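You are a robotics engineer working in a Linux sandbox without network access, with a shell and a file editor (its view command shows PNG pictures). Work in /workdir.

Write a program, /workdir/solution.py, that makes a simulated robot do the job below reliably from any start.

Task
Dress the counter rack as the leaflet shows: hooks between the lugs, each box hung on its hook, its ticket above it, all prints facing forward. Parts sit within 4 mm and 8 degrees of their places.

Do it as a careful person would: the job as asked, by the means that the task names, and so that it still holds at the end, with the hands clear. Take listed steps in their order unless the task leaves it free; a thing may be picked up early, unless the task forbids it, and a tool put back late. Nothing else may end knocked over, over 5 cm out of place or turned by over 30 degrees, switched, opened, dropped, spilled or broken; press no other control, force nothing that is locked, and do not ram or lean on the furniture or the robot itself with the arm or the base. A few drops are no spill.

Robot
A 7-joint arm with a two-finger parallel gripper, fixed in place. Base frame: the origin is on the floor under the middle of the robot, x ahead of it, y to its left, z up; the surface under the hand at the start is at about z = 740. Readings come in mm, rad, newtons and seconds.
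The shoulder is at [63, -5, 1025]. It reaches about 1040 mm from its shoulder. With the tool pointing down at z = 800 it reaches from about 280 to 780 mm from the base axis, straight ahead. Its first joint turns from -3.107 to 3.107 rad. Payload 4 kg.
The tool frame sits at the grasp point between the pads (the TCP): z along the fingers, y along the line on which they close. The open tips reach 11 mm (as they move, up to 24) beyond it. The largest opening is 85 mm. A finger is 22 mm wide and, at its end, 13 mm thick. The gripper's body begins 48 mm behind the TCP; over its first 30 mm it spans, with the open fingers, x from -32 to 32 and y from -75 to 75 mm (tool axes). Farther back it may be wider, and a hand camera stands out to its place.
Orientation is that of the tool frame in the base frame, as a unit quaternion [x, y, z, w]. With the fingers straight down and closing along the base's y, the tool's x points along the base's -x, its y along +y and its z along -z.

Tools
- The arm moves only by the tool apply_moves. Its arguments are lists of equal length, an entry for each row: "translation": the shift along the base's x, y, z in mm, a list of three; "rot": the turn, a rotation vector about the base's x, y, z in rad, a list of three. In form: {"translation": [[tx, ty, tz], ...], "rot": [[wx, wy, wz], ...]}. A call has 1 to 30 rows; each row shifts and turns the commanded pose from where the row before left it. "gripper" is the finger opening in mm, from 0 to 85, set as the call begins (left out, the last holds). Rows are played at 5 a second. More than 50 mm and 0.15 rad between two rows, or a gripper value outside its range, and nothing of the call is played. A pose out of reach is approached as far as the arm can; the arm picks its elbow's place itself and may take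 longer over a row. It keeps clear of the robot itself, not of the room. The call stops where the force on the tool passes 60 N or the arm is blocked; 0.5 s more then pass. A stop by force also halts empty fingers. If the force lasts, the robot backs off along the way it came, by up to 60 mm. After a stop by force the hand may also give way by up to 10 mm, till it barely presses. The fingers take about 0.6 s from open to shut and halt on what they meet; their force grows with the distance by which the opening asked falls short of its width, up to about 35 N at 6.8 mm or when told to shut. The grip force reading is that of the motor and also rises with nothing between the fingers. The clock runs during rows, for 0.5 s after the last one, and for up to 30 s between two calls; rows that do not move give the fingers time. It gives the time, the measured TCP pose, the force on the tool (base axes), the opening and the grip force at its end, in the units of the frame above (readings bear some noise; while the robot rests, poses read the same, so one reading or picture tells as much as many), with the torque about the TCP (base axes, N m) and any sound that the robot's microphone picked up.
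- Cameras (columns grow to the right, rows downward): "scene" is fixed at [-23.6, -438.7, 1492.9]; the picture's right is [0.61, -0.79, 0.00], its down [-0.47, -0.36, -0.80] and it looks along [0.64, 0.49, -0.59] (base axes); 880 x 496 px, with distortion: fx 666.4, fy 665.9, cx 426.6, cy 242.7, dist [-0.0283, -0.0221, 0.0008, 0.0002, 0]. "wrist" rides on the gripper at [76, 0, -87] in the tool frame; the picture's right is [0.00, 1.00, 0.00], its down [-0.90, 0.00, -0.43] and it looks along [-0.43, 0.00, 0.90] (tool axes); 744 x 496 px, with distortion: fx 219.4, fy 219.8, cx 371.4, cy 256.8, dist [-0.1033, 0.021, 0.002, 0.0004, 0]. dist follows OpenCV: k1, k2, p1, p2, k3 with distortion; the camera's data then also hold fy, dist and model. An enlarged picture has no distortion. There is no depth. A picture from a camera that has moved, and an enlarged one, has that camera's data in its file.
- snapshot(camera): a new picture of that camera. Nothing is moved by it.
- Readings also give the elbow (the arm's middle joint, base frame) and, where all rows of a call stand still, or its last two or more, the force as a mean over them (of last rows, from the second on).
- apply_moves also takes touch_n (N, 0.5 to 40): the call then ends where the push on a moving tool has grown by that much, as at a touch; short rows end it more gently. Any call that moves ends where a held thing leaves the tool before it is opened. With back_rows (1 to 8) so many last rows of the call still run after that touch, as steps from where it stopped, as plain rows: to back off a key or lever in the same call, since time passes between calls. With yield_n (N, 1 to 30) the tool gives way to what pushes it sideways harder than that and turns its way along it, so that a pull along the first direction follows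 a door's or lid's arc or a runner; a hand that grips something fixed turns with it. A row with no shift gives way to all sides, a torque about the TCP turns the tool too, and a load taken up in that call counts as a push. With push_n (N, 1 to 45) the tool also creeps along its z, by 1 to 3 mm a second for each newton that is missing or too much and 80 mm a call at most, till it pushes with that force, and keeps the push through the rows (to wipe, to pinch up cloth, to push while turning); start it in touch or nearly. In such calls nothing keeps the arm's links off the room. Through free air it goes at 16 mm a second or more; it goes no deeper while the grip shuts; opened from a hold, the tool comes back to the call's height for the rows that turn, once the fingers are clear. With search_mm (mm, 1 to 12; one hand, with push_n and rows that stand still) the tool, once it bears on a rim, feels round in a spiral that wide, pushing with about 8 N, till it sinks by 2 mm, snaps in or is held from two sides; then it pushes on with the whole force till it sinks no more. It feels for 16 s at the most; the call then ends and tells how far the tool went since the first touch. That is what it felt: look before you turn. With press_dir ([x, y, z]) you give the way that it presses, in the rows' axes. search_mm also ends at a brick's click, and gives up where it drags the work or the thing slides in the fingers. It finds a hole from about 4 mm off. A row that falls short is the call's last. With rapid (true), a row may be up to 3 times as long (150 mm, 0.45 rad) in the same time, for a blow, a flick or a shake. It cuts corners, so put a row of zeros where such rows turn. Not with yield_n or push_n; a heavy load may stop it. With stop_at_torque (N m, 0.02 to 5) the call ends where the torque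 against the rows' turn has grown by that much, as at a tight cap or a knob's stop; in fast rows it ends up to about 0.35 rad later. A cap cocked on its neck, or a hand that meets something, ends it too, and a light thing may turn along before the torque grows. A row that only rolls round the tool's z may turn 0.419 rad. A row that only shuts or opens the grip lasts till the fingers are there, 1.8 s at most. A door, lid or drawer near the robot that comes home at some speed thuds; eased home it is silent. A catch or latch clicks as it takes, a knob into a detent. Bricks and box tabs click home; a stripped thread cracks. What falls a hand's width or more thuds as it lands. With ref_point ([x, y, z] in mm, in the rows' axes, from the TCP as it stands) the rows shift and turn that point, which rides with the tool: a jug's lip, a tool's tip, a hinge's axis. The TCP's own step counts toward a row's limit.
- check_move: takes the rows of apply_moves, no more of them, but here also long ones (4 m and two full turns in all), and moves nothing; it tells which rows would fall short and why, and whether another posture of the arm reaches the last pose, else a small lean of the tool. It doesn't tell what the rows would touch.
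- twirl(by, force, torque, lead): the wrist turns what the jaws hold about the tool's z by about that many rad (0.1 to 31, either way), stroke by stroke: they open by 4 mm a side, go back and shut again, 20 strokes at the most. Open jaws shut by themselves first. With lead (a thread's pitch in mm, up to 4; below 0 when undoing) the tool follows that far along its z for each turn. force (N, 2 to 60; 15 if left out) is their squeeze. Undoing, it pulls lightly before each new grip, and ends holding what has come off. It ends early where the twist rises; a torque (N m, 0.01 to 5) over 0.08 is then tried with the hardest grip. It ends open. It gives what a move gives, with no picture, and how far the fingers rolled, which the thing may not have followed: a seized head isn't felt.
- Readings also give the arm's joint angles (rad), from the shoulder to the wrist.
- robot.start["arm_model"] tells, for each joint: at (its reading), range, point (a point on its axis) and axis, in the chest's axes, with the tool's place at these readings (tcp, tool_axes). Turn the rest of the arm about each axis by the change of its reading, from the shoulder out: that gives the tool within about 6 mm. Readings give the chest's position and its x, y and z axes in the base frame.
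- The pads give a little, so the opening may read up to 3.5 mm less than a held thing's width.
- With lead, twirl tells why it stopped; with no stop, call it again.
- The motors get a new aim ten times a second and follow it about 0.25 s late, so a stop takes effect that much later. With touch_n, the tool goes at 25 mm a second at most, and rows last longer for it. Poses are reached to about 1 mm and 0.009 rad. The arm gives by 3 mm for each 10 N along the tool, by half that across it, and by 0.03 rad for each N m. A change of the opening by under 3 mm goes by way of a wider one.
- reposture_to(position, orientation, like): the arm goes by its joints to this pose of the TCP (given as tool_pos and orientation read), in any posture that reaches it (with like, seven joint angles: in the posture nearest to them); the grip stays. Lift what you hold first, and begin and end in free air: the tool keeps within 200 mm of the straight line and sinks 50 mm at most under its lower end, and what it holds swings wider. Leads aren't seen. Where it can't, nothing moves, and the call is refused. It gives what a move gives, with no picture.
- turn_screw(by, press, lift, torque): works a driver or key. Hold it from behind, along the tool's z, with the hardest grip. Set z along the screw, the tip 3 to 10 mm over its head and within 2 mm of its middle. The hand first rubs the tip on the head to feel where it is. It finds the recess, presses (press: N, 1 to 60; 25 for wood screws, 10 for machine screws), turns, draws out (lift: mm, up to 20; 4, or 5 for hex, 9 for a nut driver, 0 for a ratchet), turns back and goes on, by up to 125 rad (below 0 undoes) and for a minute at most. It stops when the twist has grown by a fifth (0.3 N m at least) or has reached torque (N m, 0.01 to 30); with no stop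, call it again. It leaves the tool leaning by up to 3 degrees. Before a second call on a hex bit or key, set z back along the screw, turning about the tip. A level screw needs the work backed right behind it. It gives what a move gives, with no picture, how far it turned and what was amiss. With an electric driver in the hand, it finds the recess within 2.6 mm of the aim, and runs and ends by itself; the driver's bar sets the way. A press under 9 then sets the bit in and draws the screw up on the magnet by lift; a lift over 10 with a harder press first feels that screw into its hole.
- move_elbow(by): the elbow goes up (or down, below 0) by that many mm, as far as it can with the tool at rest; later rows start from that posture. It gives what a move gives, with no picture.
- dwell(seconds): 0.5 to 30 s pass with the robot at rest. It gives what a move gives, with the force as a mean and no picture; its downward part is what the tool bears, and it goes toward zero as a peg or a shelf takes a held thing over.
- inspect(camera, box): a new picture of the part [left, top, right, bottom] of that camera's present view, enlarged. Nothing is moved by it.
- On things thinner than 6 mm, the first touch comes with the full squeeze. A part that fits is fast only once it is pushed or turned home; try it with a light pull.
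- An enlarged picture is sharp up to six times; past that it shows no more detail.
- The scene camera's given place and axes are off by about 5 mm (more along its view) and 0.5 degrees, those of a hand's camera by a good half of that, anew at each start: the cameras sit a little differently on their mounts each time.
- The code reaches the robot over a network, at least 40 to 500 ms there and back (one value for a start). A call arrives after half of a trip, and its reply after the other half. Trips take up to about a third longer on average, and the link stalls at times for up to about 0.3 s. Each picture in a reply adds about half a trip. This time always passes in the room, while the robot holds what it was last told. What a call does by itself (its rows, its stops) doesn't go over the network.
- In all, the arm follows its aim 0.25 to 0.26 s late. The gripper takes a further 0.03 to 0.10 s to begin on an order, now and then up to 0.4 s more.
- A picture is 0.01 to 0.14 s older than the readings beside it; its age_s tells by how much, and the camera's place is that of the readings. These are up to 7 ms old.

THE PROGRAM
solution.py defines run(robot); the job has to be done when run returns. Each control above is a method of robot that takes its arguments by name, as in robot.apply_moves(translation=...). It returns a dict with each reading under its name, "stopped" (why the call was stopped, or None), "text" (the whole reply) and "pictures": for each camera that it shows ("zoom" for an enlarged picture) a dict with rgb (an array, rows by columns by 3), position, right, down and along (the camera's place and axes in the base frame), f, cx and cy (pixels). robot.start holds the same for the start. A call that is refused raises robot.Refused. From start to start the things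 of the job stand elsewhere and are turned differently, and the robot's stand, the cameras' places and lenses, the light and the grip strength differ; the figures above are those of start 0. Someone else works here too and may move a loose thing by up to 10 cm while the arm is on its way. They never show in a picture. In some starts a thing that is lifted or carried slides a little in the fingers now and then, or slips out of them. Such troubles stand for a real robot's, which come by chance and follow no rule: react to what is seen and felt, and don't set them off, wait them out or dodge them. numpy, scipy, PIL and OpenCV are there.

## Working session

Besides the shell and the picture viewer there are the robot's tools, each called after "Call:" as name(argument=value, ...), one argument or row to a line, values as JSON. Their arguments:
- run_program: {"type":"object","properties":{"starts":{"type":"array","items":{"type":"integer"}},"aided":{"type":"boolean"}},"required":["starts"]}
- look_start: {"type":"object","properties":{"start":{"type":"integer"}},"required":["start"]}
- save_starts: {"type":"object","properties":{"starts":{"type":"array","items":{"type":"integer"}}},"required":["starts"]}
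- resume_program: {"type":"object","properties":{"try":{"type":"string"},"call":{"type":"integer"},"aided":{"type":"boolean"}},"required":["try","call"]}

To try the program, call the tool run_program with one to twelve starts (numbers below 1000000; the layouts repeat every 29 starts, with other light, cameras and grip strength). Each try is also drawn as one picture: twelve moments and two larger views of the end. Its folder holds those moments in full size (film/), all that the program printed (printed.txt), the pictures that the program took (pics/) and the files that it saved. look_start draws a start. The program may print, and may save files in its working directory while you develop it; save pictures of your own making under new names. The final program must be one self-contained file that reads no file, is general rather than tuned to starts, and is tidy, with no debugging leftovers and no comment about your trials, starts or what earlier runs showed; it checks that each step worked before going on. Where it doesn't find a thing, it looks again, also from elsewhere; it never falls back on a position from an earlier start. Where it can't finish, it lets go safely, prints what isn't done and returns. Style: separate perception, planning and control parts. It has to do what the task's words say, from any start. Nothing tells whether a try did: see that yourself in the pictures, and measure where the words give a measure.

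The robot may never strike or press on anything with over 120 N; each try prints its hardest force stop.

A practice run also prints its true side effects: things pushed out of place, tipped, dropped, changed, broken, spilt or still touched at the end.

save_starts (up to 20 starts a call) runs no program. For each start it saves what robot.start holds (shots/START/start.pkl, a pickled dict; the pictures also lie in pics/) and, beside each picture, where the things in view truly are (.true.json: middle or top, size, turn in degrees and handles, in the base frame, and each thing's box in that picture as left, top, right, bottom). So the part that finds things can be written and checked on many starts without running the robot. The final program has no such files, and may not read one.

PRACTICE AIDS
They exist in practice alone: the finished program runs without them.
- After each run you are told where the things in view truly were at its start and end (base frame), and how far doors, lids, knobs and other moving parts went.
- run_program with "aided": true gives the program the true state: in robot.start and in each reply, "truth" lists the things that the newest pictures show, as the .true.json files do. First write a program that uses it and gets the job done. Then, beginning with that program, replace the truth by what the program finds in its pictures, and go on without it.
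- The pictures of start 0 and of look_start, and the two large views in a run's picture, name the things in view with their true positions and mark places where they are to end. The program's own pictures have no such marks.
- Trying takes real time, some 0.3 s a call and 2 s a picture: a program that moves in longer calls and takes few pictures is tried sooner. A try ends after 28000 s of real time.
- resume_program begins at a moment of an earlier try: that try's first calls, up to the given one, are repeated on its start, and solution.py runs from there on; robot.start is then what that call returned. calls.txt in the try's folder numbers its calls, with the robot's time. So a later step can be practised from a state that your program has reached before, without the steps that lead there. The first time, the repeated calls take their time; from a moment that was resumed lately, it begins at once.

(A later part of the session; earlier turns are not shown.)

View /workdir/tmp/m.jpg

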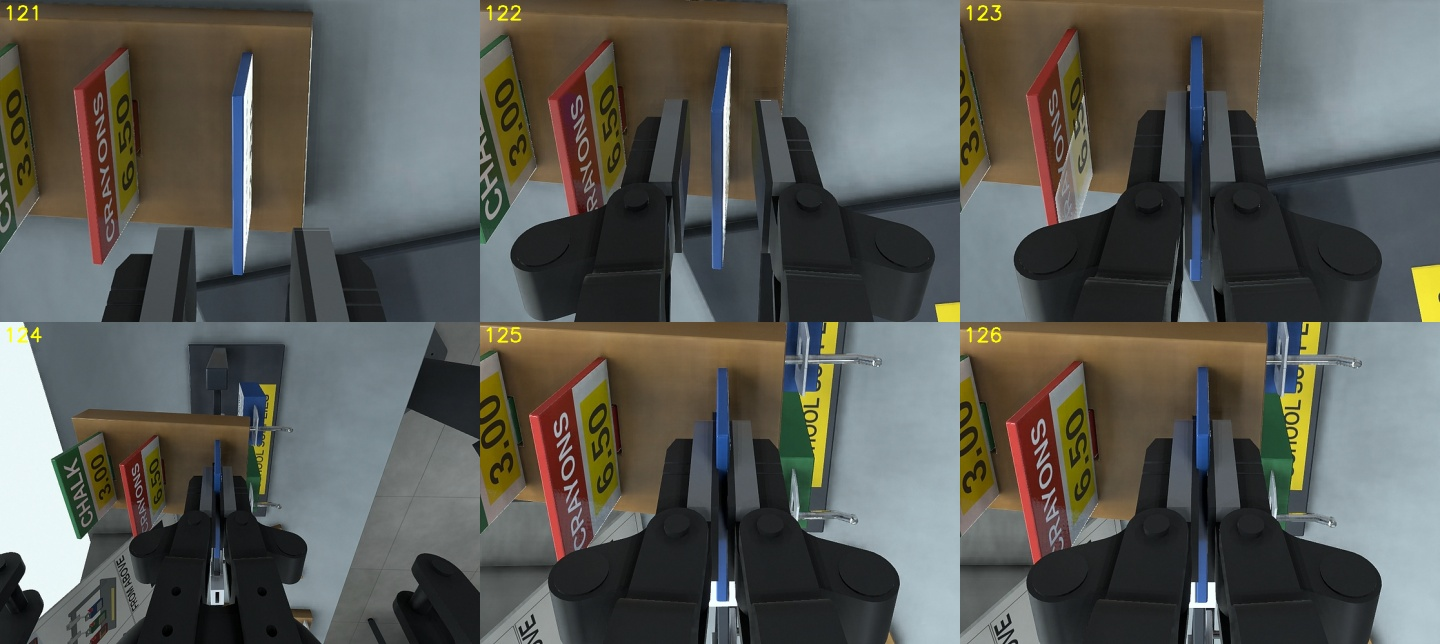

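```bash
cd /workdir; ls; wc -l src/*.py; cat src/o_job.py
```

```text
__pycache__
build.py
dev.py
exp1.py
exp2.py
geo.py
lay.py
lib0.py
log.txt
meas1.py
meas2.py
meas3.py
meas4.py
meas5.py
meas6.py
meas7.py
meas8.py
mont.py
old
oldshape.py
pics
runs
shots
solution.py
src
src_014
src_023
src_028
src_029
src_030
start0
tmp
   154 src/a_geom.py
   242 src/b_shapes.py
   278 src/c_fit.py
   142 src/d_find.py
    99 src/e_scene.py
    95 src/k_arm.py
   359 src/l_plan.py
   179 src/m_control.py
   264 src/n_lookout.py
   291 src/o_job.py
    65 src/z_dev.py
  2168 total


# ======================================================================================
# Control: handling the parts
# ======================================================================================

class Handler:
    """Picks parts up and puts them on the rack.  `hand` is the held part's pose in the tool frame."""

    def __init__(self, pilot, lookout):
        self.pilot, self.lookout = pilot, lookout
        self.arm, self.scene, self.planner = pilot.arm, pilot.scene, pilot.planner
        self.part = self.hand = self.grip = self.width = None

    def tool_for(self, place):
        return place @ inverse(self.hand)

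    def carry(self, places, proceed=lambda: True):
        tools = [self.tool_for(place) for place in places]
        return self.pilot.travel(tools + [backed_off(tools[-1])], proceed)

    def hold(self, hand):
        self.hand = between_pads(hand, self.grip)
        self.arm.width, self.arm.load = self.width, placed(self.part.shape.blocks, self.hand)

    def pick(self, part, transfer):
        arm, scene = self.arm, self.scene
        grasp, lifted = part.place @ transfer.tool, scene.way_out(part)[0] @ transfer.tool
        opening = self.planner.opening(transfer.width, grasp, scene.obstacles(part))
        self.pilot.travel([backed_off(grasp), grasp, lifted], gap=opening)
        self.lookout.confirm(part)
        grasp = part.place @ transfer.tool
        arm.go(grasp @ pose(50 * DOWN), speed=60.0)
        try:
            if not arm.feel(grasp, speed=25.0) and apart(arm.tool, grasp)[0] > 4:
                raise Trouble(f"something is in the way of the {part.name}")
            self.lookout.confirm(part)
            self.close_on(part, transfer)
        except Trouble:
            arm.move(backed_off(arm.tool), speed=60.0)
            raise
        way = [self.tool_for(place @ inverse(part.place) @ arm.tool @ self.hand) for place in scene.way_out(part)]
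        part.lose()
        arm.go(*way[-2::-1], speed=40.0)
        self.measure()

    def close_on(self, part, transfer):
        arm, grasp = self.arm, part.place @ transfer.tool
        opening = arm.gap
        tips = apply(grasp, corners_of(hand_blocks(round(transfer.width))[:2]))[:, 2].min()
        flat = part.kind == "ticket" and abs(part.place[2, 1]) > 0.95 and tips + 3 > part.middle()[2] < TABLE_Z + 25
        if apart(arm.tool, grasp)[0] > 0.8 and not arm.stopped:
            arm.feel(grasp, speed=10.0)
        if flat:
            arm.grip(transfer.width + 6)
            arm.feel(shifted(grasp, 5 * DOWN), speed=6.0)
        hand = inverse(arm.tool) @ part.place
        arm.grip(0, **({"push_n": 2.0, "press_dir": DOWN.tolist()} if flat else {}))
        arm.grip(0)
        if abs(arm.gap - transfer.width) > 4 or arm.gap < SHUT:
            arm.grip(opening)
            part.lose()
            raise Trouble(f"the fingers did not close on the {part.name}")
        self.part, self.grip, self.width = part, transfer.tool, transfer.width
        self.hold(hand)

    def measure(self, hook=None):
        """See how the part sits in the hand now and, in the same picture, where the hook for it is."""
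        arm, part, scene = self.arm, self.part, self.scene
        points = apply(arm.tool @ self.hand, corners_of(part.shape.blocks))
        view = arm.picture(points if hook is None else np.vstack([points, hook.blocks()[0].corners()]))
        shape, fits = part.shape.pinched(inverse(self.hand), self.width), []
        for sigma in ((0.4, 1.0, 5.0, 0.04, 0.012, 0.012), (0.4, 6.0, 8.0, 0.2, 0.02, 0.02)):
            guess = Guess(view.tool @ self.hand, pad_frame(view.tool, self.width), sigma)
            fits.append(refine(shape, [view], guess, scene.blocks()))
            show(part, [view], fits[-1], guess.place, "held")  # DEV
            if fits[-1].worth > 1.4:
                break
        fit = max(fits, key=lambda fit: fit.worth)
        if not fit.sure:
            raise Trouble(f"the {part.name} sits oddly in the fingers")
        self.hold(inverse(view.tool) @ fit.place)
        if hook is not None:
            place = scene.dipped(hook) if scene.boxes[hook.seat].done else hook.place
            fit = self.lookout.fit(hook, [view], place, 0.7, 0.15, 0.008, 0.008, placed(arm.load, view.tool))
            hook.place = fit.place if fit.sure else place

    def height_over(self, place):
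        return (inverse(place) @ self.arm.tool @ self.hand)[2, 3]

    def hang_hook(self, aside):
        """Lower the hook over the bar, with its long front plate as a guide; true once it is felt to rest there."""
        arm, goal = self.arm, self.scene.goal(self.part) @ pose(aside)
        by_the_sides = self.width == HEAD_WIDTH
        arm.settle(self.tool_for(goal @ pose((0, -1.5, PLATE + 6))), 0.8)
        if not arm.feel(self.tool_for(goal @ pose((0, -1.5, 26)))):
            return False
        arm.settle(self.tool_for(goal @ pose((0, 0, 24))))
        arm.feel(self.tool_for(goal @ pose(11 * DOWN)), speed=10.0, force=5.0)
        log("  HOOK height", self.height_over(goal), bool(arm.stopped))  # DEV
        return -8.0 < self.height_over(goal) < (9.0 if by_the_sides else 3.0)

    def hang_box(self, aside):
        """Pass the box's tab along the prong and lower it; true if nothing stopped it."""
        tools = [self.tool_for(place @ pose(np.take(aside, (0, 2, 1)) * 2)) for place in self.scene.way_in(self.part)]
        self.arm.settle(tools[0], 1.0)
        if not self.arm.feel(*tools[1:-1]):
            return False
        self.arm.feel(self.tool_for(self.scene.way_in(self.part)[-1] @ pose(1.5 * DOWN)), speed=8.0)
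        return True

    def slot_ticket(self, aside):
        """Lower the ticket's tongue into the hook's slot and set it down against the slot's front wall,
        where it cannot tip forward, and toward its place along the bar; true once it is down."""
        arm, slot = self.arm, self.scene.way_in(self.part)[-1]
        goal = slot @ pose(0.7 * np.array(aside))
        arm.settle(self.tool_for(goal @ pose((TONGUE + 4) * UP)), 0.4)
        arm.feel(self.tool_for(goal @ pose(3 * UP)), speed=8.0)
        log("  TICKET height", self.height_over(goal))  # DEV
        if self.height_over(goal) > 8.0:
            return False
        along = np.clip((inverse(slot) @ self.scene.goal(self.part))[0, 3], -0.7, 0.7)
        goal = slot @ pose((along, -1.0, 0), 0.03 * LEFT)
        arm.go(self.tool_for(goal @ pose(3 * UP)), speed=10.0)
        arm.feel(self.tool_for(goal @ pose(2.5 * DOWN)), speed=8.0)
        log("  TICKET down", self.height_over(goal), self.scene.rack[:3, :3].T @ arm.reply["contact_force"])  # DEV
        return self.height_over(goal) < 2.0

    def put_on_rack(self):
        part, scene = self.part, self.scene
        put = {"hook": self.hang_hook, "box": self.hang_box, "ticket": self.slot_ticket}[part.kind]
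        if not self.carry(scene.way_in(part), self.lookout.rack_stands):
            self.lookout.find_rack()
            self.carry(scene.way_in(part))
        for aside in ((0, 0, 0), (0, 0, 0), (1.5, 0, 0), (-1.5, 0, 0), (0, -1, 0), (0, 1, 0)):
            self.measure(None if part.kind == "hook" else scene.hooks[part.seat])
            if put(aside):
                return self.lookout.check(part, self.let_go())
            self.arm.go(self.tool_for(scene.way_in(part)[0]), speed=30.0)
        raise Trouble(f"the {part.name} does not go into its place")

    def set_down(self, way):
        """Put the held part down on the table, by feel.  One that may fall over has to be sought afterwards."""
        part, rest = self.part, way[-1]
        self.carry([shifted(rest, 45 * UP), shifted(rest, 3 * UP)])
        self.arm.feel(self.tool_for(shifted(rest, (2 if part.kind == "ticket" else 8) * DOWN)), speed=15.0)
        part.place = self.let_go()
        if part.kind == "ticket" or part.topples(rest):
            part.lose()
        else:
            self.lookout.confirm(part)

    def drag(self, part, drag):
        """Press the shut fingers on a part and draw it along.  It has to be sought afterwards."""
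        arm, above = self.arm, shifted(drag.tool, 6 * UP)
        self.pilot.travel([backed_off(above), above, shifted(above, drag.shift)], gap=0.0)
        self.lookout.confirm(part)
        part.lose()
        if arm.feel(above, speed=25.0) and not arm.feel(shifted(drag.tool, 8 * DOWN), speed=8.0, force=3.0):
            arm.move(shifted(arm.tool, drag.shift), speed=20.0, push_n=5.0, press_dir=DOWN.tolist())
            part.last_seen = shifted(part.last_seen, drag.shift)
        clear = shifted(arm.tool, max(above[2, 3] - arm.tool[2, 3], 0) * UP)
        arm.go(clear, backed_off(clear), speed=60.0)

    def let_go(self):
        """Open the fingers and draw the hand back.  Gives the place at which the part was let go."""
        arm, place = self.arm, self.arm.tool @ self.hand
        arm.grip(self.planner.opening(self.width, arm.tool, self.scene.obstacles()))
        self.part.last_seen, self.part = place, None
        arm.go(backed_off(arm.tool), speed=60.0)
        return place

    def free_hand(self):
        """After trouble: set down what is still in the fingers, or note where it was lost."""
        arm, part = self.arm, self.part
        if part is None:
            return
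        try:
            if arm.gap > SHUT:
                self.set_down(self.planner.put_down(part, inverse(self.hand), self.width))
        finally:
            if self.part is not None:
                part.last_seen, self.part = arm.tool @ self.hand, None
                if arm.gap > SHUT:
                    arm.feel(shifted(arm.tool, (arm.tool[2, 3] - TABLE_Z) * DOWN), speed=25.0)
                    arm.grip(arm.gap + OPENINGS[0])
                    arm.move(backed_off(arm.tool), speed=60.0)


# ======================================================================================
# The job
# ======================================================================================

ROUND, MOST_TRIES = 5, 20   # a part is tried so often before the others get their turn, and so often in all


class Job:
    def __init__(self, robot):
        self.scene = Scene()
        self.pilot = Pilot(Arm(robot), self.scene)
        self.lookout = Lookout(self.pilot)
        self.handler = Handler(self.pilot, self.lookout)
        self.stuck = None       # a part for whose sake others are put aside
        watch(self)  # DEV

    def due(self):
        """The parts of the leaflet's next step (hooks, boxes, tickets): those begun first, then the nearest."""
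        scene, shoulder = self.scene, self.pilot.arm.kinematics.shoulder
        for parts in (scene.hooks, scene.boxes, scene.tickets):
            parts = [part for part in parts if not part.done and part.tries < MOST_TRIES
                     and (part.kind == "hook" or scene.hooks[part.seat].done)]
            if parts:
                return sorted(parts, key=lambda part: (
                    part.tries // ROUND, -part.tries,
                    np.inf if part.place is None else np.linalg.norm(part.middle() - shoulder)))
        return []

    def choose(self, due):
        """The first of the parts that is in sight and can be got at, and its next move.
        If there is none, what is in the way of one is put aside, and that one goes first."""
        parts = [self.stuck] if self.stuck and not self.stuck.done and self.stuck.tries < MOST_TRIES else due
        planner, in_sight = self.pilot.planner, [part for part in parts if part.place is not None]
        for part in in_sight:
            if move := planner.transfer(part, aside=part not in due) or planner.drag(part):
                part.tries += 1
                return part, move
            log("NO GRIP", part.name, where(self.scene, part.place))  # DEV
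        for part in in_sight:
            if (other := planner.in_the_way(part)) and (move := planner.transfer(other, aside=True)):
                self.stuck, part.tries = part, part.tries + 1
                return other, move
        for part in parts:
            part.tries += ROUND
        raise Trouble("out of sight or out of reach: " + ", ".join(part.name for part in parts))

    def handle(self, part, move):
        log("PART", part.name, where(self.scene, part.place), describe(move))  # DEV
        if isinstance(move, Drag):
            return self.handler.drag(part, move)
        self.handler.pick(part, move)
        if part is self.stuck:
            self.stuck = None
        return self.handler.set_down(move.rest) if move.rest else self.handler.put_on_rack()

    def recover(self):
        """Free the hand and look anew."""
        with contextlib.suppress(Trouble):
            self.handler.free_hand()
        for _ in range(2):
            with contextlib.suppress(Trouble):
                return self.lookout.survey()

    def work(self):
        self.lookout.find_rack()
        self.lookout.survey()
        for _ in range(3):
            while parts := self.due():
                try:
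                    part, move = self.choose(parts)
                    self.handle(part, move)
                    if part.place is None:
                        self.lookout.survey()
                except Trouble as trouble:
                    print(f"Looking again: {trouble}")
                    log("TROUBLE", trouble)  # DEV
                    self.recover()
            with contextlib.suppress(Trouble):
                self.lookout.check_rack()
            if not self.due():
                break

    def finish(self):
        """Leave the hand empty and clear of the rack, and tell what is not done."""
        with contextlib.suppress(Trouble):
            self.handler.free_hand()
        with contextlib.suppress(Trouble):
            if self.scene.rack is not None:
                self.lookout.stand_back()
        undone = [part.name for part in self.scene.parts if not part.done]
        print("Not done: " + ", ".join(undone) if undone else "The rack is dressed.")


def run(robot):
    job = Job(robot)
    try:
        job.work()
    except Trouble as trouble:
        print(f"Giving up: {trouble}")
    finally:
        job.finish()
        report(job)  # DEV
```

```bash
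cd /workdir; cat src/l_plan.py
```

```text
# ======================================================================================
# Planning: grips, routes and viewpoints
# ======================================================================================

STAND_OFF = 70.0            # the open hand comes and goes along its own axis by this much
CRUISE = 125.0              # loose things reach no higher above the table
OPENINGS = (16.0, 8.0)      # the fingers open by the first of these for which there is room
CAUTION = 4.0               # the weight of a grip's risk at the rack
SLACK = 0.07                # where need be, the arm goes this much nearer to its limits than it plans to

# Poses of the tool in a thing's frame that are all turned alike, each with what speaks against it and with
# its risk: a shallow grip may do for a move over the table, but is shunned at the rack.
Grips = namedtuple("Grips", "tools width costs risks")
# One move of a part: the grip (the tool in its frame) and, unless it goes onto the rack, its way to a rest.
Transfer = namedtuple("Transfer", "tool width rest")
# A pull on a part that no grip takes: the tool with its shut fingers on the part, and the shift along the table.
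Drag = namedtuple("Drag", "tool shift")
# The poses of a straight way out, the postures to swing through, and the poses of a straight way in.
Route = namedtuple("Route", "way_out postures way_in")


class Trouble(Exception):
    """A step could not be planned, or did not go as planned."""


class Refusal(Trouble):
    """The robot did not take a call."""


def backed_off(tool):
    return tool @ pose(STAND_OFF * DOWN)


def hand_room(gap, tools, obstacles):
    """How much room the hand has at these poses; all of it but the fingers is to keep a margin."""
    blocks = hand_blocks(round(gap))
    return clearance(blocks[:4] + placed(blocks[4:], np.eye(4), grow=3.0), tools, obstacles, far=3.0)


def approach_room(gap, tools, obstacles):
    """How much room the open hand has on its way to each of these poses."""
    ways = tools[:, None] @ nudge(grid([0], [0], np.linspace(0, -STAND_OFF, 4), [0], [0], [0]))
    return hand_room(gap, ways.reshape(-1, 4, 4), obstacles).reshape(-1, 4).min(axis=1)


def grips_across(shape, held, axis, point, bites, asides, favourite, cost=0.0, least_risk=0.0):
    """Grips that close on a block along an axis of the thing, from all around that axis.  The finger tips reach
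    beyond the point by the bites.  Wide, deep contact is best, and a lean near the favourite one."""
    width, flat = 2 * held.half[axis], [other for other in range(3) if other != axis]
    outline = held.corners()[Block.SIGNS[:, axis] > 0][[0, 1, 3, 2]][:, flat].astype(np.float32)
    pad = np.array([(-11, 0, 0), (11, 0, 0), (11, 0, -36), (-11, 0, -36)]) + tip_reach(width) * UP
    shifts = grid(asides, [0], np.subtract(bites, tip_reach(width)), [0], [0], [0])
    frame = pose(point, np.pi / 2 * np.array([UP, 0 * UP, RIGHT])[axis])
    for lean, side in itertools.product(np.arange(-15, 17) * np.pi / 16, (1, -1)):
        tools = frame @ pose(turn=tool_turn((side < 0) * np.pi, side * lean)) @ nudge(shifts)
        areas, depths = np.zeros((2, len(tools)))
        for index, tool in enumerate(tools):
            areas[index], patch = cv2.intersectConvexConvex(outline, apply(tool, pad)[:, flat].astype(np.float32))
            if patch is not None:
                x, _, z = apply(inverse(tool), np.insert(patch.mean(axis=(0, 1)), axis, point[axis]))
                depths[index] = min(11 - abs(x), tip_reach(width) - z)
        good = areas > max(3, 0.04 * held.half[flat].prod() * 4 ** (held.half.min() > 2))
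        good &= approach_room(width + OPENINGS[1], tools, shape.blocks) > 2
        good &= clearance(hand_blocks(round(width))[4:], tools, shape.blocks) > 2
        if good.any():
            risks = np.maximum(least_risk, ramp(depths[good], 6.0, 1.5))
            costs = 0.5 * abs(lean - favourite) + 0.5 * np.log(600 / areas[good]) + 0.02 * np.abs(shifts[good, 0])
            yield Grips(tools[good], width, cost + costs + risks + 0.25 * (side * lean < 0), risks)


@functools.lru_cache(maxsize=None)
def grips_on(kind, shape):
    """All grips on a part.  A ticket has play in a slot, so a grip on its faces may also tip it forward."""
    first, lean = shape.blocks[0], np.pi / 8
    if kind == "hook":
        clip = Block((-HEAD_WIDTH / 2, -HEAD_DEPTH / 2, -18), (HEAD_WIDTH / 2, HEAD_DEPTH / 2, HEAD_TOP))
        return [*grips_across(shape, clip, 1, (0, 0, 0), np.arange(-2, 15, 2), (-5, 0, 5), 0.0),
                *grips_across(shape, first, 0, shape.middle, np.arange(-4, 9), (-9, -6, -3, 0, 3, 6, 9), lean, 0.3)]
    if kind == "box":
        return [*grips_across(shape, first, 0, (0, 0, -22), np.arange(-4, 11, 2), (-4, 0, 4), lean),
                *grips_across(shape, first, 1, (0, 0, -25), np.arange(-4, 11, 4), (0,), 0.0, 0.5)]
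    flat = list(grips_across(shape, first, 1, (0, 0, 20), np.arange(-4, 9, 4), (-8, 0, 8), 0.0, 1.8))
    tipping = [grips._replace(tools=pose(8 * UP, tip * RIGHT) @ pose(8 * DOWN) @ grips.tools, costs=grips.costs + 8 * tip)
               for grips in flat if grips.tools[0, 2, 2] < -0.95 for tip in (0.08, 0.16)]
    return [*grips_across(shape, first, 0, (0, 0, 20), np.arange(-12, 11.5, 0.5), (-6, 0, 6), lean), *flat, *tipping]


@functools.lru_cache(maxsize=None)
def spare_grips_on(kind, shape):
    """Grips that only serve to fetch a part out of a tight spot: a hook by its prong, a box by its foot."""
    if kind == "hook":
        r = PRONG_RADIUS
        prong = Block((-r, PRONG_BEND, PRONG_Z - r), (r, -HEAD_DEPTH / 2, PRONG_Z + r))
        return [grips for axis, y in itertools.product((0, 2), (-28, -48))
                for grips in grips_across(shape, prong, axis, (0, y, PRONG_Z), (3, 5, 8), (-4, 0, 4), 0.0, 0.0, 1.0)]
    if kind == "box":
        body = shape.blocks[0]
        return [grips for axis in (0, 1) for grips in grips_across(
            shape, body, axis, (0, 0, 14 - 2 * body.half[2]), np.arange(-4, 11, 2), (-6, 0, 6), 0.0, 0.0, 1.0)]
    return []


class Planner:
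    def __init__(self, kinematics, scene):
        self.kinematics, self.scene = kinematics, scene

    def efforts(self, grips, places, obstacles):
        """For each of these grips, how hard it is to hold a thing through the places, with the open hand
        coming or going at the last one; infinite where that cannot be done."""
        out, usual = np.full(len(grips.tools), np.inf), grips.tools[grips.costs.argmin()]
        tools = [places[0] @ usual, places[-1] @ usual]
        strain = np.inf if tools[1][2, 2] > 0.25 else self.kinematics.posture(tools + [backed_off(tools[1])])[0]
        if np.isfinite(strain):
            held = np.array(places)[:, None] @ grips.tools
            room = hand_room(grips.width, held.reshape(-1, 4, 4), obstacles).reshape(len(places), -1).min(axis=0)
            for extra, opening in enumerate(OPENINGS):
                untried = np.flatnonzero((room > 0.25) & np.isinf(out))
                if len(untried):
                    free = untried[approach_room(grips.width + opening, held[-1, untried], obstacles) > 1.0]
                    out[free] = strain + 0.4 * extra + 0.05 * np.maximum(2 - room[free], 0)
        return out

    def usable(self, families, places, obstacles, caution=0.0):
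        """The grips that serve at these places, with the effort there and their risks added to their costs."""
        for grips in families:
            costs = grips.costs + self.efforts(grips, places, obstacles) + caution * grips.risks
            if (good := np.isfinite(costs)).any():
                yield Grips(grips.tools[good], grips.width, costs[good], grips.risks[good])

    def opening(self, width, tool, obstacles):
        room = [approach_room(width + opening, tool[None], obstacles)[0] for opening in OPENINGS]
        return width + (OPENINGS[0] if room[0] > min(1.0, room[1] - 0.1) else OPENINGS[1])

    def handiness(self, part, points):
        """How far these points on the table are from everything else, less how awkward they are for the arm."""
        post, obstacles = [Block((-1, -1, 2), (1, 1, 60))], self.scene.obstacles(part, table=False)
        room = clearance(post, nudge(np.hstack([points, 0 * points])), obstacles, far=140.0)
        return room - 0.25 * np.abs(np.linalg.norm((points - self.kinematics.shoulder)[:, :2], axis=1) - 480)

    def free_spots(self, part, count=3):
        points = apply(self.scene.table, grid(np.arange(-380, 310, 20), np.arange(-200, 1, 20), [0]))
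        worth, spots = self.handiness(part, points), []
        for _ in range(count):
            spots.append(points[worth.argmax()])
            worth[np.linalg.norm(points - spots[-1], axis=1) < 90] = -np.inf
        return spots

    def corners(self, inset=12.0):
        """Poses over the corners of the low, flat things.  A ticket that lies there can be gripped deeply."""
        slabs = [block for block in self.scene.blocks(*self.scene.parts) if block.corners()[:, 2].max() < TABLE_Z + 20]
        for slab, signs, turn in itertools.product(slabs, grid((-1, 1), (-1, 1), [1]), (-np.pi / 2, np.pi / 2)):
            yield slab.frame @ pose(signs * (slab.half - np.sqrt(0.5) * inset * (1 - UP)), (bearing(signs) + turn) * UP)

    def rests(self, part):
        """Ways down to the part's rests, in free spots and turned all around."""
        spots = [pose(spot, turn * UP) for spot in self.free_spots(part) for turn in np.arange(8) * np.pi / 4]
        places = [spot @ rest for spot in spots for rest in part.halfway]
        if part.kind == "ticket":
            places += [corner @ rest for corner in self.corners() for rest in part.fallen]
        for place in places:
            if clearance(part.shape.blocks, shifted(place, 15 * UP)[None], self.scene.blocks(part))[0] > 14:
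                yield [shifted(place, 15 * UP), place]

    def can_leave(self, part, place, tool, width):
        load = hand_blocks(round(width)) + placed(part.shape.blocks, inverse(tool))
        return bool(self.escapes(place @ tool, load, self.scene.obstacles(part)))

    def best_grip(self, part, families, *hovers):
        """The cheapest of these grips with which the part gets into free air from each of these places."""
        for grips in sorted(families, key=lambda grips: grips.costs.min()):
            tool = grips.tools[grips.costs.argmin()]
            if all(self.can_leave(part, hover, tool, grips.width) for hover in hovers):
                return grips.costs.min(), tool, grips.width
        return np.inf, None, None

    def stations(self, part, obstacles):
        """Ways down to rests, each with the least cost of getting the part from there onto the rack, in up to
        three moves; cheapest first.  From there a part that topples needs moves that cannot be told yet."""
        families, ways = grips_on(part.kind, part.shape), list(self.rests(part))
        *efforts, at_rack = [np.concatenate([self.efforts(grips, way, obstacles) for grips in families])
                             for way in ways + [self.scene.way_in(part)]]
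        costs, risks = np.hstack([(grips.costs, grips.risks) for grips in families])
        takes = np.reshape(efforts, (len(ways), len(at_rack))) + costs
        onward = (takes + at_rack + CAUTION * risks).min(axis=1)
        steps = np.array([(takes + effort).min(axis=1) for effort in efforts])
        for index, way in enumerate(ways):
            if part.topples(way[-1]):
                onward[index], steps[:, index] = 7.5, np.inf
        for _ in range(2 if ways else 0):
            onward = np.minimum(onward, (steps + onward[:, None] + 1).min(axis=0))
        return [(onward[index], ways[index]) for index in np.argsort(onward)]

    def picks(self, part):
        """The grips with which a part can be taken from where it is, and whether they are spare ones."""
        obstacles, way_out = self.scene.obstacles(part), self.scene.way_out(part)
        for spare, grips_of in enumerate((grips_on, spare_grips_on)):
            picks = list(self.usable(grips_of(part.kind, part.shape), way_out, obstacles))
            if np.isfinite(self.best_grip(part, picks, way_out[0])[0]):
                return picks, bool(spare)
        return [], False

    def transfer(self, part, aside=False):
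        """The next move of a part: onto the rack, unless it is only to be put aside, or else to the best rest
        on the way; None if no grip takes it."""
        obstacles, way_out, way_in = self.scene.obstacles(part), self.scene.way_out(part), self.scene.way_in(part)
        picks, spare = self.picks(part)
        direct = [] if aside or spare else self.usable(picks, way_in, obstacles, CAUTION)
        least, tool, width = self.best_grip(part, direct, way_out[0], way_in[0])
        best = Transfer(tool, width, None)
        for onward, way in self.stations(part, obstacles) if picks and least > 4 else ():
            if onward + 1 + min(grips.costs.min() for grips in picks) >= least:
                break
            cost, tool, width = self.best_grip(part, self.usable(picks, way, obstacles), way_out[0], way[0])
            if cost + onward + 1 < least:
                least, best = cost + onward + 1, Transfer(tool, width, way)
        return best if np.isfinite(least) else None

    def in_the_way(self, part):
        """A box or a bare hook that has to be put aside before the hand can get at this part; None if putting
        one or two aside is no help.  What is on the rack is the later choice."""
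        scene = copy.copy(self.scene)
        others = [other for other in scene.boxes + [hook for hook in scene.hooks if hook.done and scene.bare(hook)]
                  if other is not part and other.place is not None]
        others.sort(key=lambda other: np.linalg.norm((other.middle() - part.middle())[:2]) + 60 * other.done)
        for count in (1, 2):
            for aside in itertools.combinations(others[:3], count):
                scene.things = [thing for thing in self.scene.things if thing not in aside]
                without = Planner(self.kinematics, scene)
                if without.picks(part)[0] or without.drag(part):
                    return aside[0]
        return None

    def presses(self, part, obstacles):
        """Poses in which the shut fingers can come down on a part; those near its middle and upright first."""
        middle, found = part.middle(), []
        for x, y in grid((0, -11, 11, -22, 22), (0, -11, 11, -22, 22)):
            eye = middle + (x, y, 200)
            depth = part.blocks()[0].entry(eye, DOWN)
            if not np.isfinite(depth) or part.blocks()[0].entry(eye + 4 * unit(np.array([x, y, 0])), DOWN) > depth + 2:
                continue
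            for heading, tilt, roll in grid(np.arange(16) * np.pi / 8, np.arange(-3, 6) / 4, (0, -np.pi / 2, np.pi / 2)):
                edge = pose((np.sign(tilt) * (13 if roll else 11), 0, -tip_reach(0)), roll * UP)
                if tilt > 0 or not roll:
                    found.append((0.05 * np.hypot(x, y) + abs(tilt - 0.2) + 0.3 * abs(roll),
                                  pose(eye + depth * DOWN, tool_turn(heading, tilt)) @ edge))
        tools = np.array([tool for _, tool in sorted(found, key=lambda item: item[0])]).reshape(-1, 4, 4)
        tools = tools[hand_room(0, pose(4 * UP) @ tools, obstacles) > 1.0]
        return tools[approach_room(0, pose(4 * UP) @ tools, obstacles + part.blocks()) > 1.0]

    def drag(self, part):
        """How a part that lies about can be drawn to where there is more room; None if it cannot."""
        scene, foot = self.scene, np.array([*part.middle()[:2], TABLE_Z])
        if part.middle()[2] > TABLE_Z + 60 or (part.kind == "ticket" and part.place[2, 2] > 0.9):
            return None
        obstacles, (left, right, front, back) = scene.obstacles(part), FREE_TABLE
        tools, lifted = self.presses(part, obstacles), shifted(part.place, 4 * UP)
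        shifts = np.array([length * pose(turn=angle * UP)[:3, 0]
                           for length, angle in grid((40, 80, 120, 170), np.arange(24) * np.pi / 12)])
        x, y, _ = apply(inverse(scene.table), foot + shifts).T
        gains = self.handiness(part, foot + shifts) - self.handiness(part, foot[None]) - 0.1 * np.hypot(*shifts.T[:2])
        gains[(x < left) | (x > right) | (y < front + 70) | (y > back)] = -np.inf
        for shift in shifts[np.argsort(-gains)][:np.sum(gains > 5)] if len(tools) else ():
            room = clearance(part.shape.blocks, between([lifted, shifted(lifted, shift)], 8.0), obstacles)
            if room.min() < min(room[0], 3.0) - 0.5:
                continue
            ways = between([pose(2 * UP), pose(2 * UP + shift)])[:, None] @ tools
            free = hand_room(0, ways.reshape(-1, 4, 4), obstacles).reshape(len(ways), -1).min(axis=0) > 1.0
            for tool in tools[free & (approach_room(0, pose(4 * UP) @ ways[-1], obstacles) > 1.0)]:
                ends = [backed_off(tool), tool, shifted(tool, shift), backed_off(shifted(tool, shift))]
                if self.kinematics.posture(ends)[0] < 2 and all(
                        self.escapes(shifted(end, 6 * UP), hand_blocks(0), scene.obstacles()) for end in ends[::3]):
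                    return Drag(tool, shift)
        return None

    def put_down(self, part, tool, width):
        """A way to set a held part down in a free spot."""
        grips, obstacles = Grips(tool[None], width, np.zeros(1), np.zeros(1)), self.scene.obstacles(part)
        ways = list(self.rests(part))
        efforts = [self.efforts(grips, [way[0], shifted(way[1], 2 * UP)], obstacles)[0] - (way[1] @ tool)[2, 2] ** 2
                   for way in ways]
        if not np.isfinite(efforts).any():
            raise Trouble(f"there is no room to set the {part.name} down")
        return ways[int(np.argmin(efforts))]

    def free_air(self, obstacles):
        return obstacles + [Block((-2000, -2000, 0), (2000, 2000, TABLE_Z + CRUISE))]

    def escapes(self, tool, load, obstacles, slack=0.0):
        """Short straight ways from a pose into free air, as lists of poses, shortest first."""
        home = unit((self.kinematics.shoulder - tool[:3, 3]) * (1, 1, 0))
        asides = [0 * UP, -50 * tool[:3, 2], *(110 * pose(turn=a * UP)[:3, :3] @ home for a in (0, 0.8, -0.8))]
        least, found = min(clearance(load, tool[None], obstacles)[0] - 0.5, 6.0), []
        for aside, slope in itertools.product(asides, (0.0, 0.6)):
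            corner = shifted(tool, aside)
            if clearance(load, between([tool, corner]), obstacles).min() < least:
                continue
            tops = np.array([shifted(corner, height * (UP + slope * home)) for height in np.arange(0, 271, 15.0)])
            passable = np.minimum.accumulate(clearance(load, tops, obstacles)) >= least
            free = np.flatnonzero(passable & (clearance(load, tops, self.free_air(obstacles)) > 20))
            for index in free[:7:3]:
                way = [tool] + [corner] * bool(aside.any()) + [tops[index]] * bool(index)
                if np.isfinite(self.kinematics.posture(way, slack)[0]) or len(way) == 1:
                    found.append((1.5 * np.linalg.norm(aside) + 15 * index * (1 + slope), way))
            if len(found) >= 6:
                break
        return sorted(found, key=lambda item: item[0])

    def arrivals(self, goals, load, obstacles):
        """Ways from free air to the first of the goals that let the others follow: the cost of each,
        the posture in which it begins, and its poses."""
        found = []
        for slack in (0.0, SLACK) if clearance(load, goals[0][None], obstacles)[0] > -3 else ():
            for length, way in self.escapes(goals[0], load, obstacles, slack):
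                strain, postures = self.kinematics.posture(way[::-1] + list(goals[1:]), slack)
                if np.isfinite(strain):
                    found.append((length + 100 * strain, postures[0], way[::-1][1:]))
            if found:
                return found
        raise Trouble("there is no way in")

    def route(self, tool, joints, arrivals, load, obstacles):
        """How the hand and its load get to one of the arrivals; None if no way is free.
        Where a swing would dip, the shoulder is raised halfway."""
        kinematics, free_air = self.kinematics, self.free_air(obstacles)
        ways_out = [(0.0, [tool])] if clearance(load, tool[None], free_air)[0] > 15 else []
        ways_out += self.escapes(tool, load, obstacles) or self.escapes(tool, load, obstacles, SLACK)
        pairs = sorted(itertools.product(ways_out, arrivals), key=lambda pair: pair[0][0] + pair[1][0])
        for lift, ((_, way_out), (_, end, way_in)) in itertools.product((0.0, 0.2, 0.4, 0.6), pairs):
            before, after = kinematics.joints(np.array([tool, way_out[-1]]), joints[2])
            start = joints + wrap(after - before)
            via = (start + end) / 2 - lift * np.eye(7)[1]
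            line = np.vstack([np.linspace(start, via, 25), np.linspace(via, end, 25)])
            if clearance(load, kinematics.tools(line), free_air).min() > 15:
                if not lift or np.isfinite(kinematics.strain(via[None])[0]):
                    return Route(way_out[1:], [via, end] if lift else [end], way_in)
        return None

    def viewpoint(self, points, camera, load, heading, slant, distance, subject=None):
        """A pose of the tool from which its camera sees these points, from about this way and distance."""
        middle, obstacles = np.mean(points, axis=0), self.free_air(self.scene.obstacles())
        blockers, best = self.scene.blocks(subject), (np.inf, None)
        wishes = grid((0, 0.35, -0.35, 0.8, -0.8, 1.4, -1.4, 2.2, -2.2), (0, 0.2, -0.2, 0.4), (0, 60, -50, 130))
        wishes = sorted((0.8 * abs(a) + 1.5 * abs(b) + 0.003 * abs(c), a, b, c) for a, b, c in wishes)
        for cost, turned, lower, farther in wishes:
            if cost >= best[0]:
                break
            turn = tool_turn(heading + turned, slant + lower + 0.15)
            eye = middle - (distance + farther) * tool_turn(heading + turned, slant + lower)[:, 2]
            tool = pose(eye - turn @ camera[:3, 3], turn)
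            cost += self.kinematics.posture([tool])[0]
            if cost < best[0] and clearance(hand_blocks(85) + load, tool[None], obstacles)[0] > 30:
                if subject is not None and blockers:
                    cost += 3 * np.any([block.hides(eye, points) for block in blockers], axis=0).mean()
                best = min(best, (cost, tool), key=lambda item: item[0])
        if best[1] is None:
            raise Trouble("no viewpoint within reach")
        return best[1]
```

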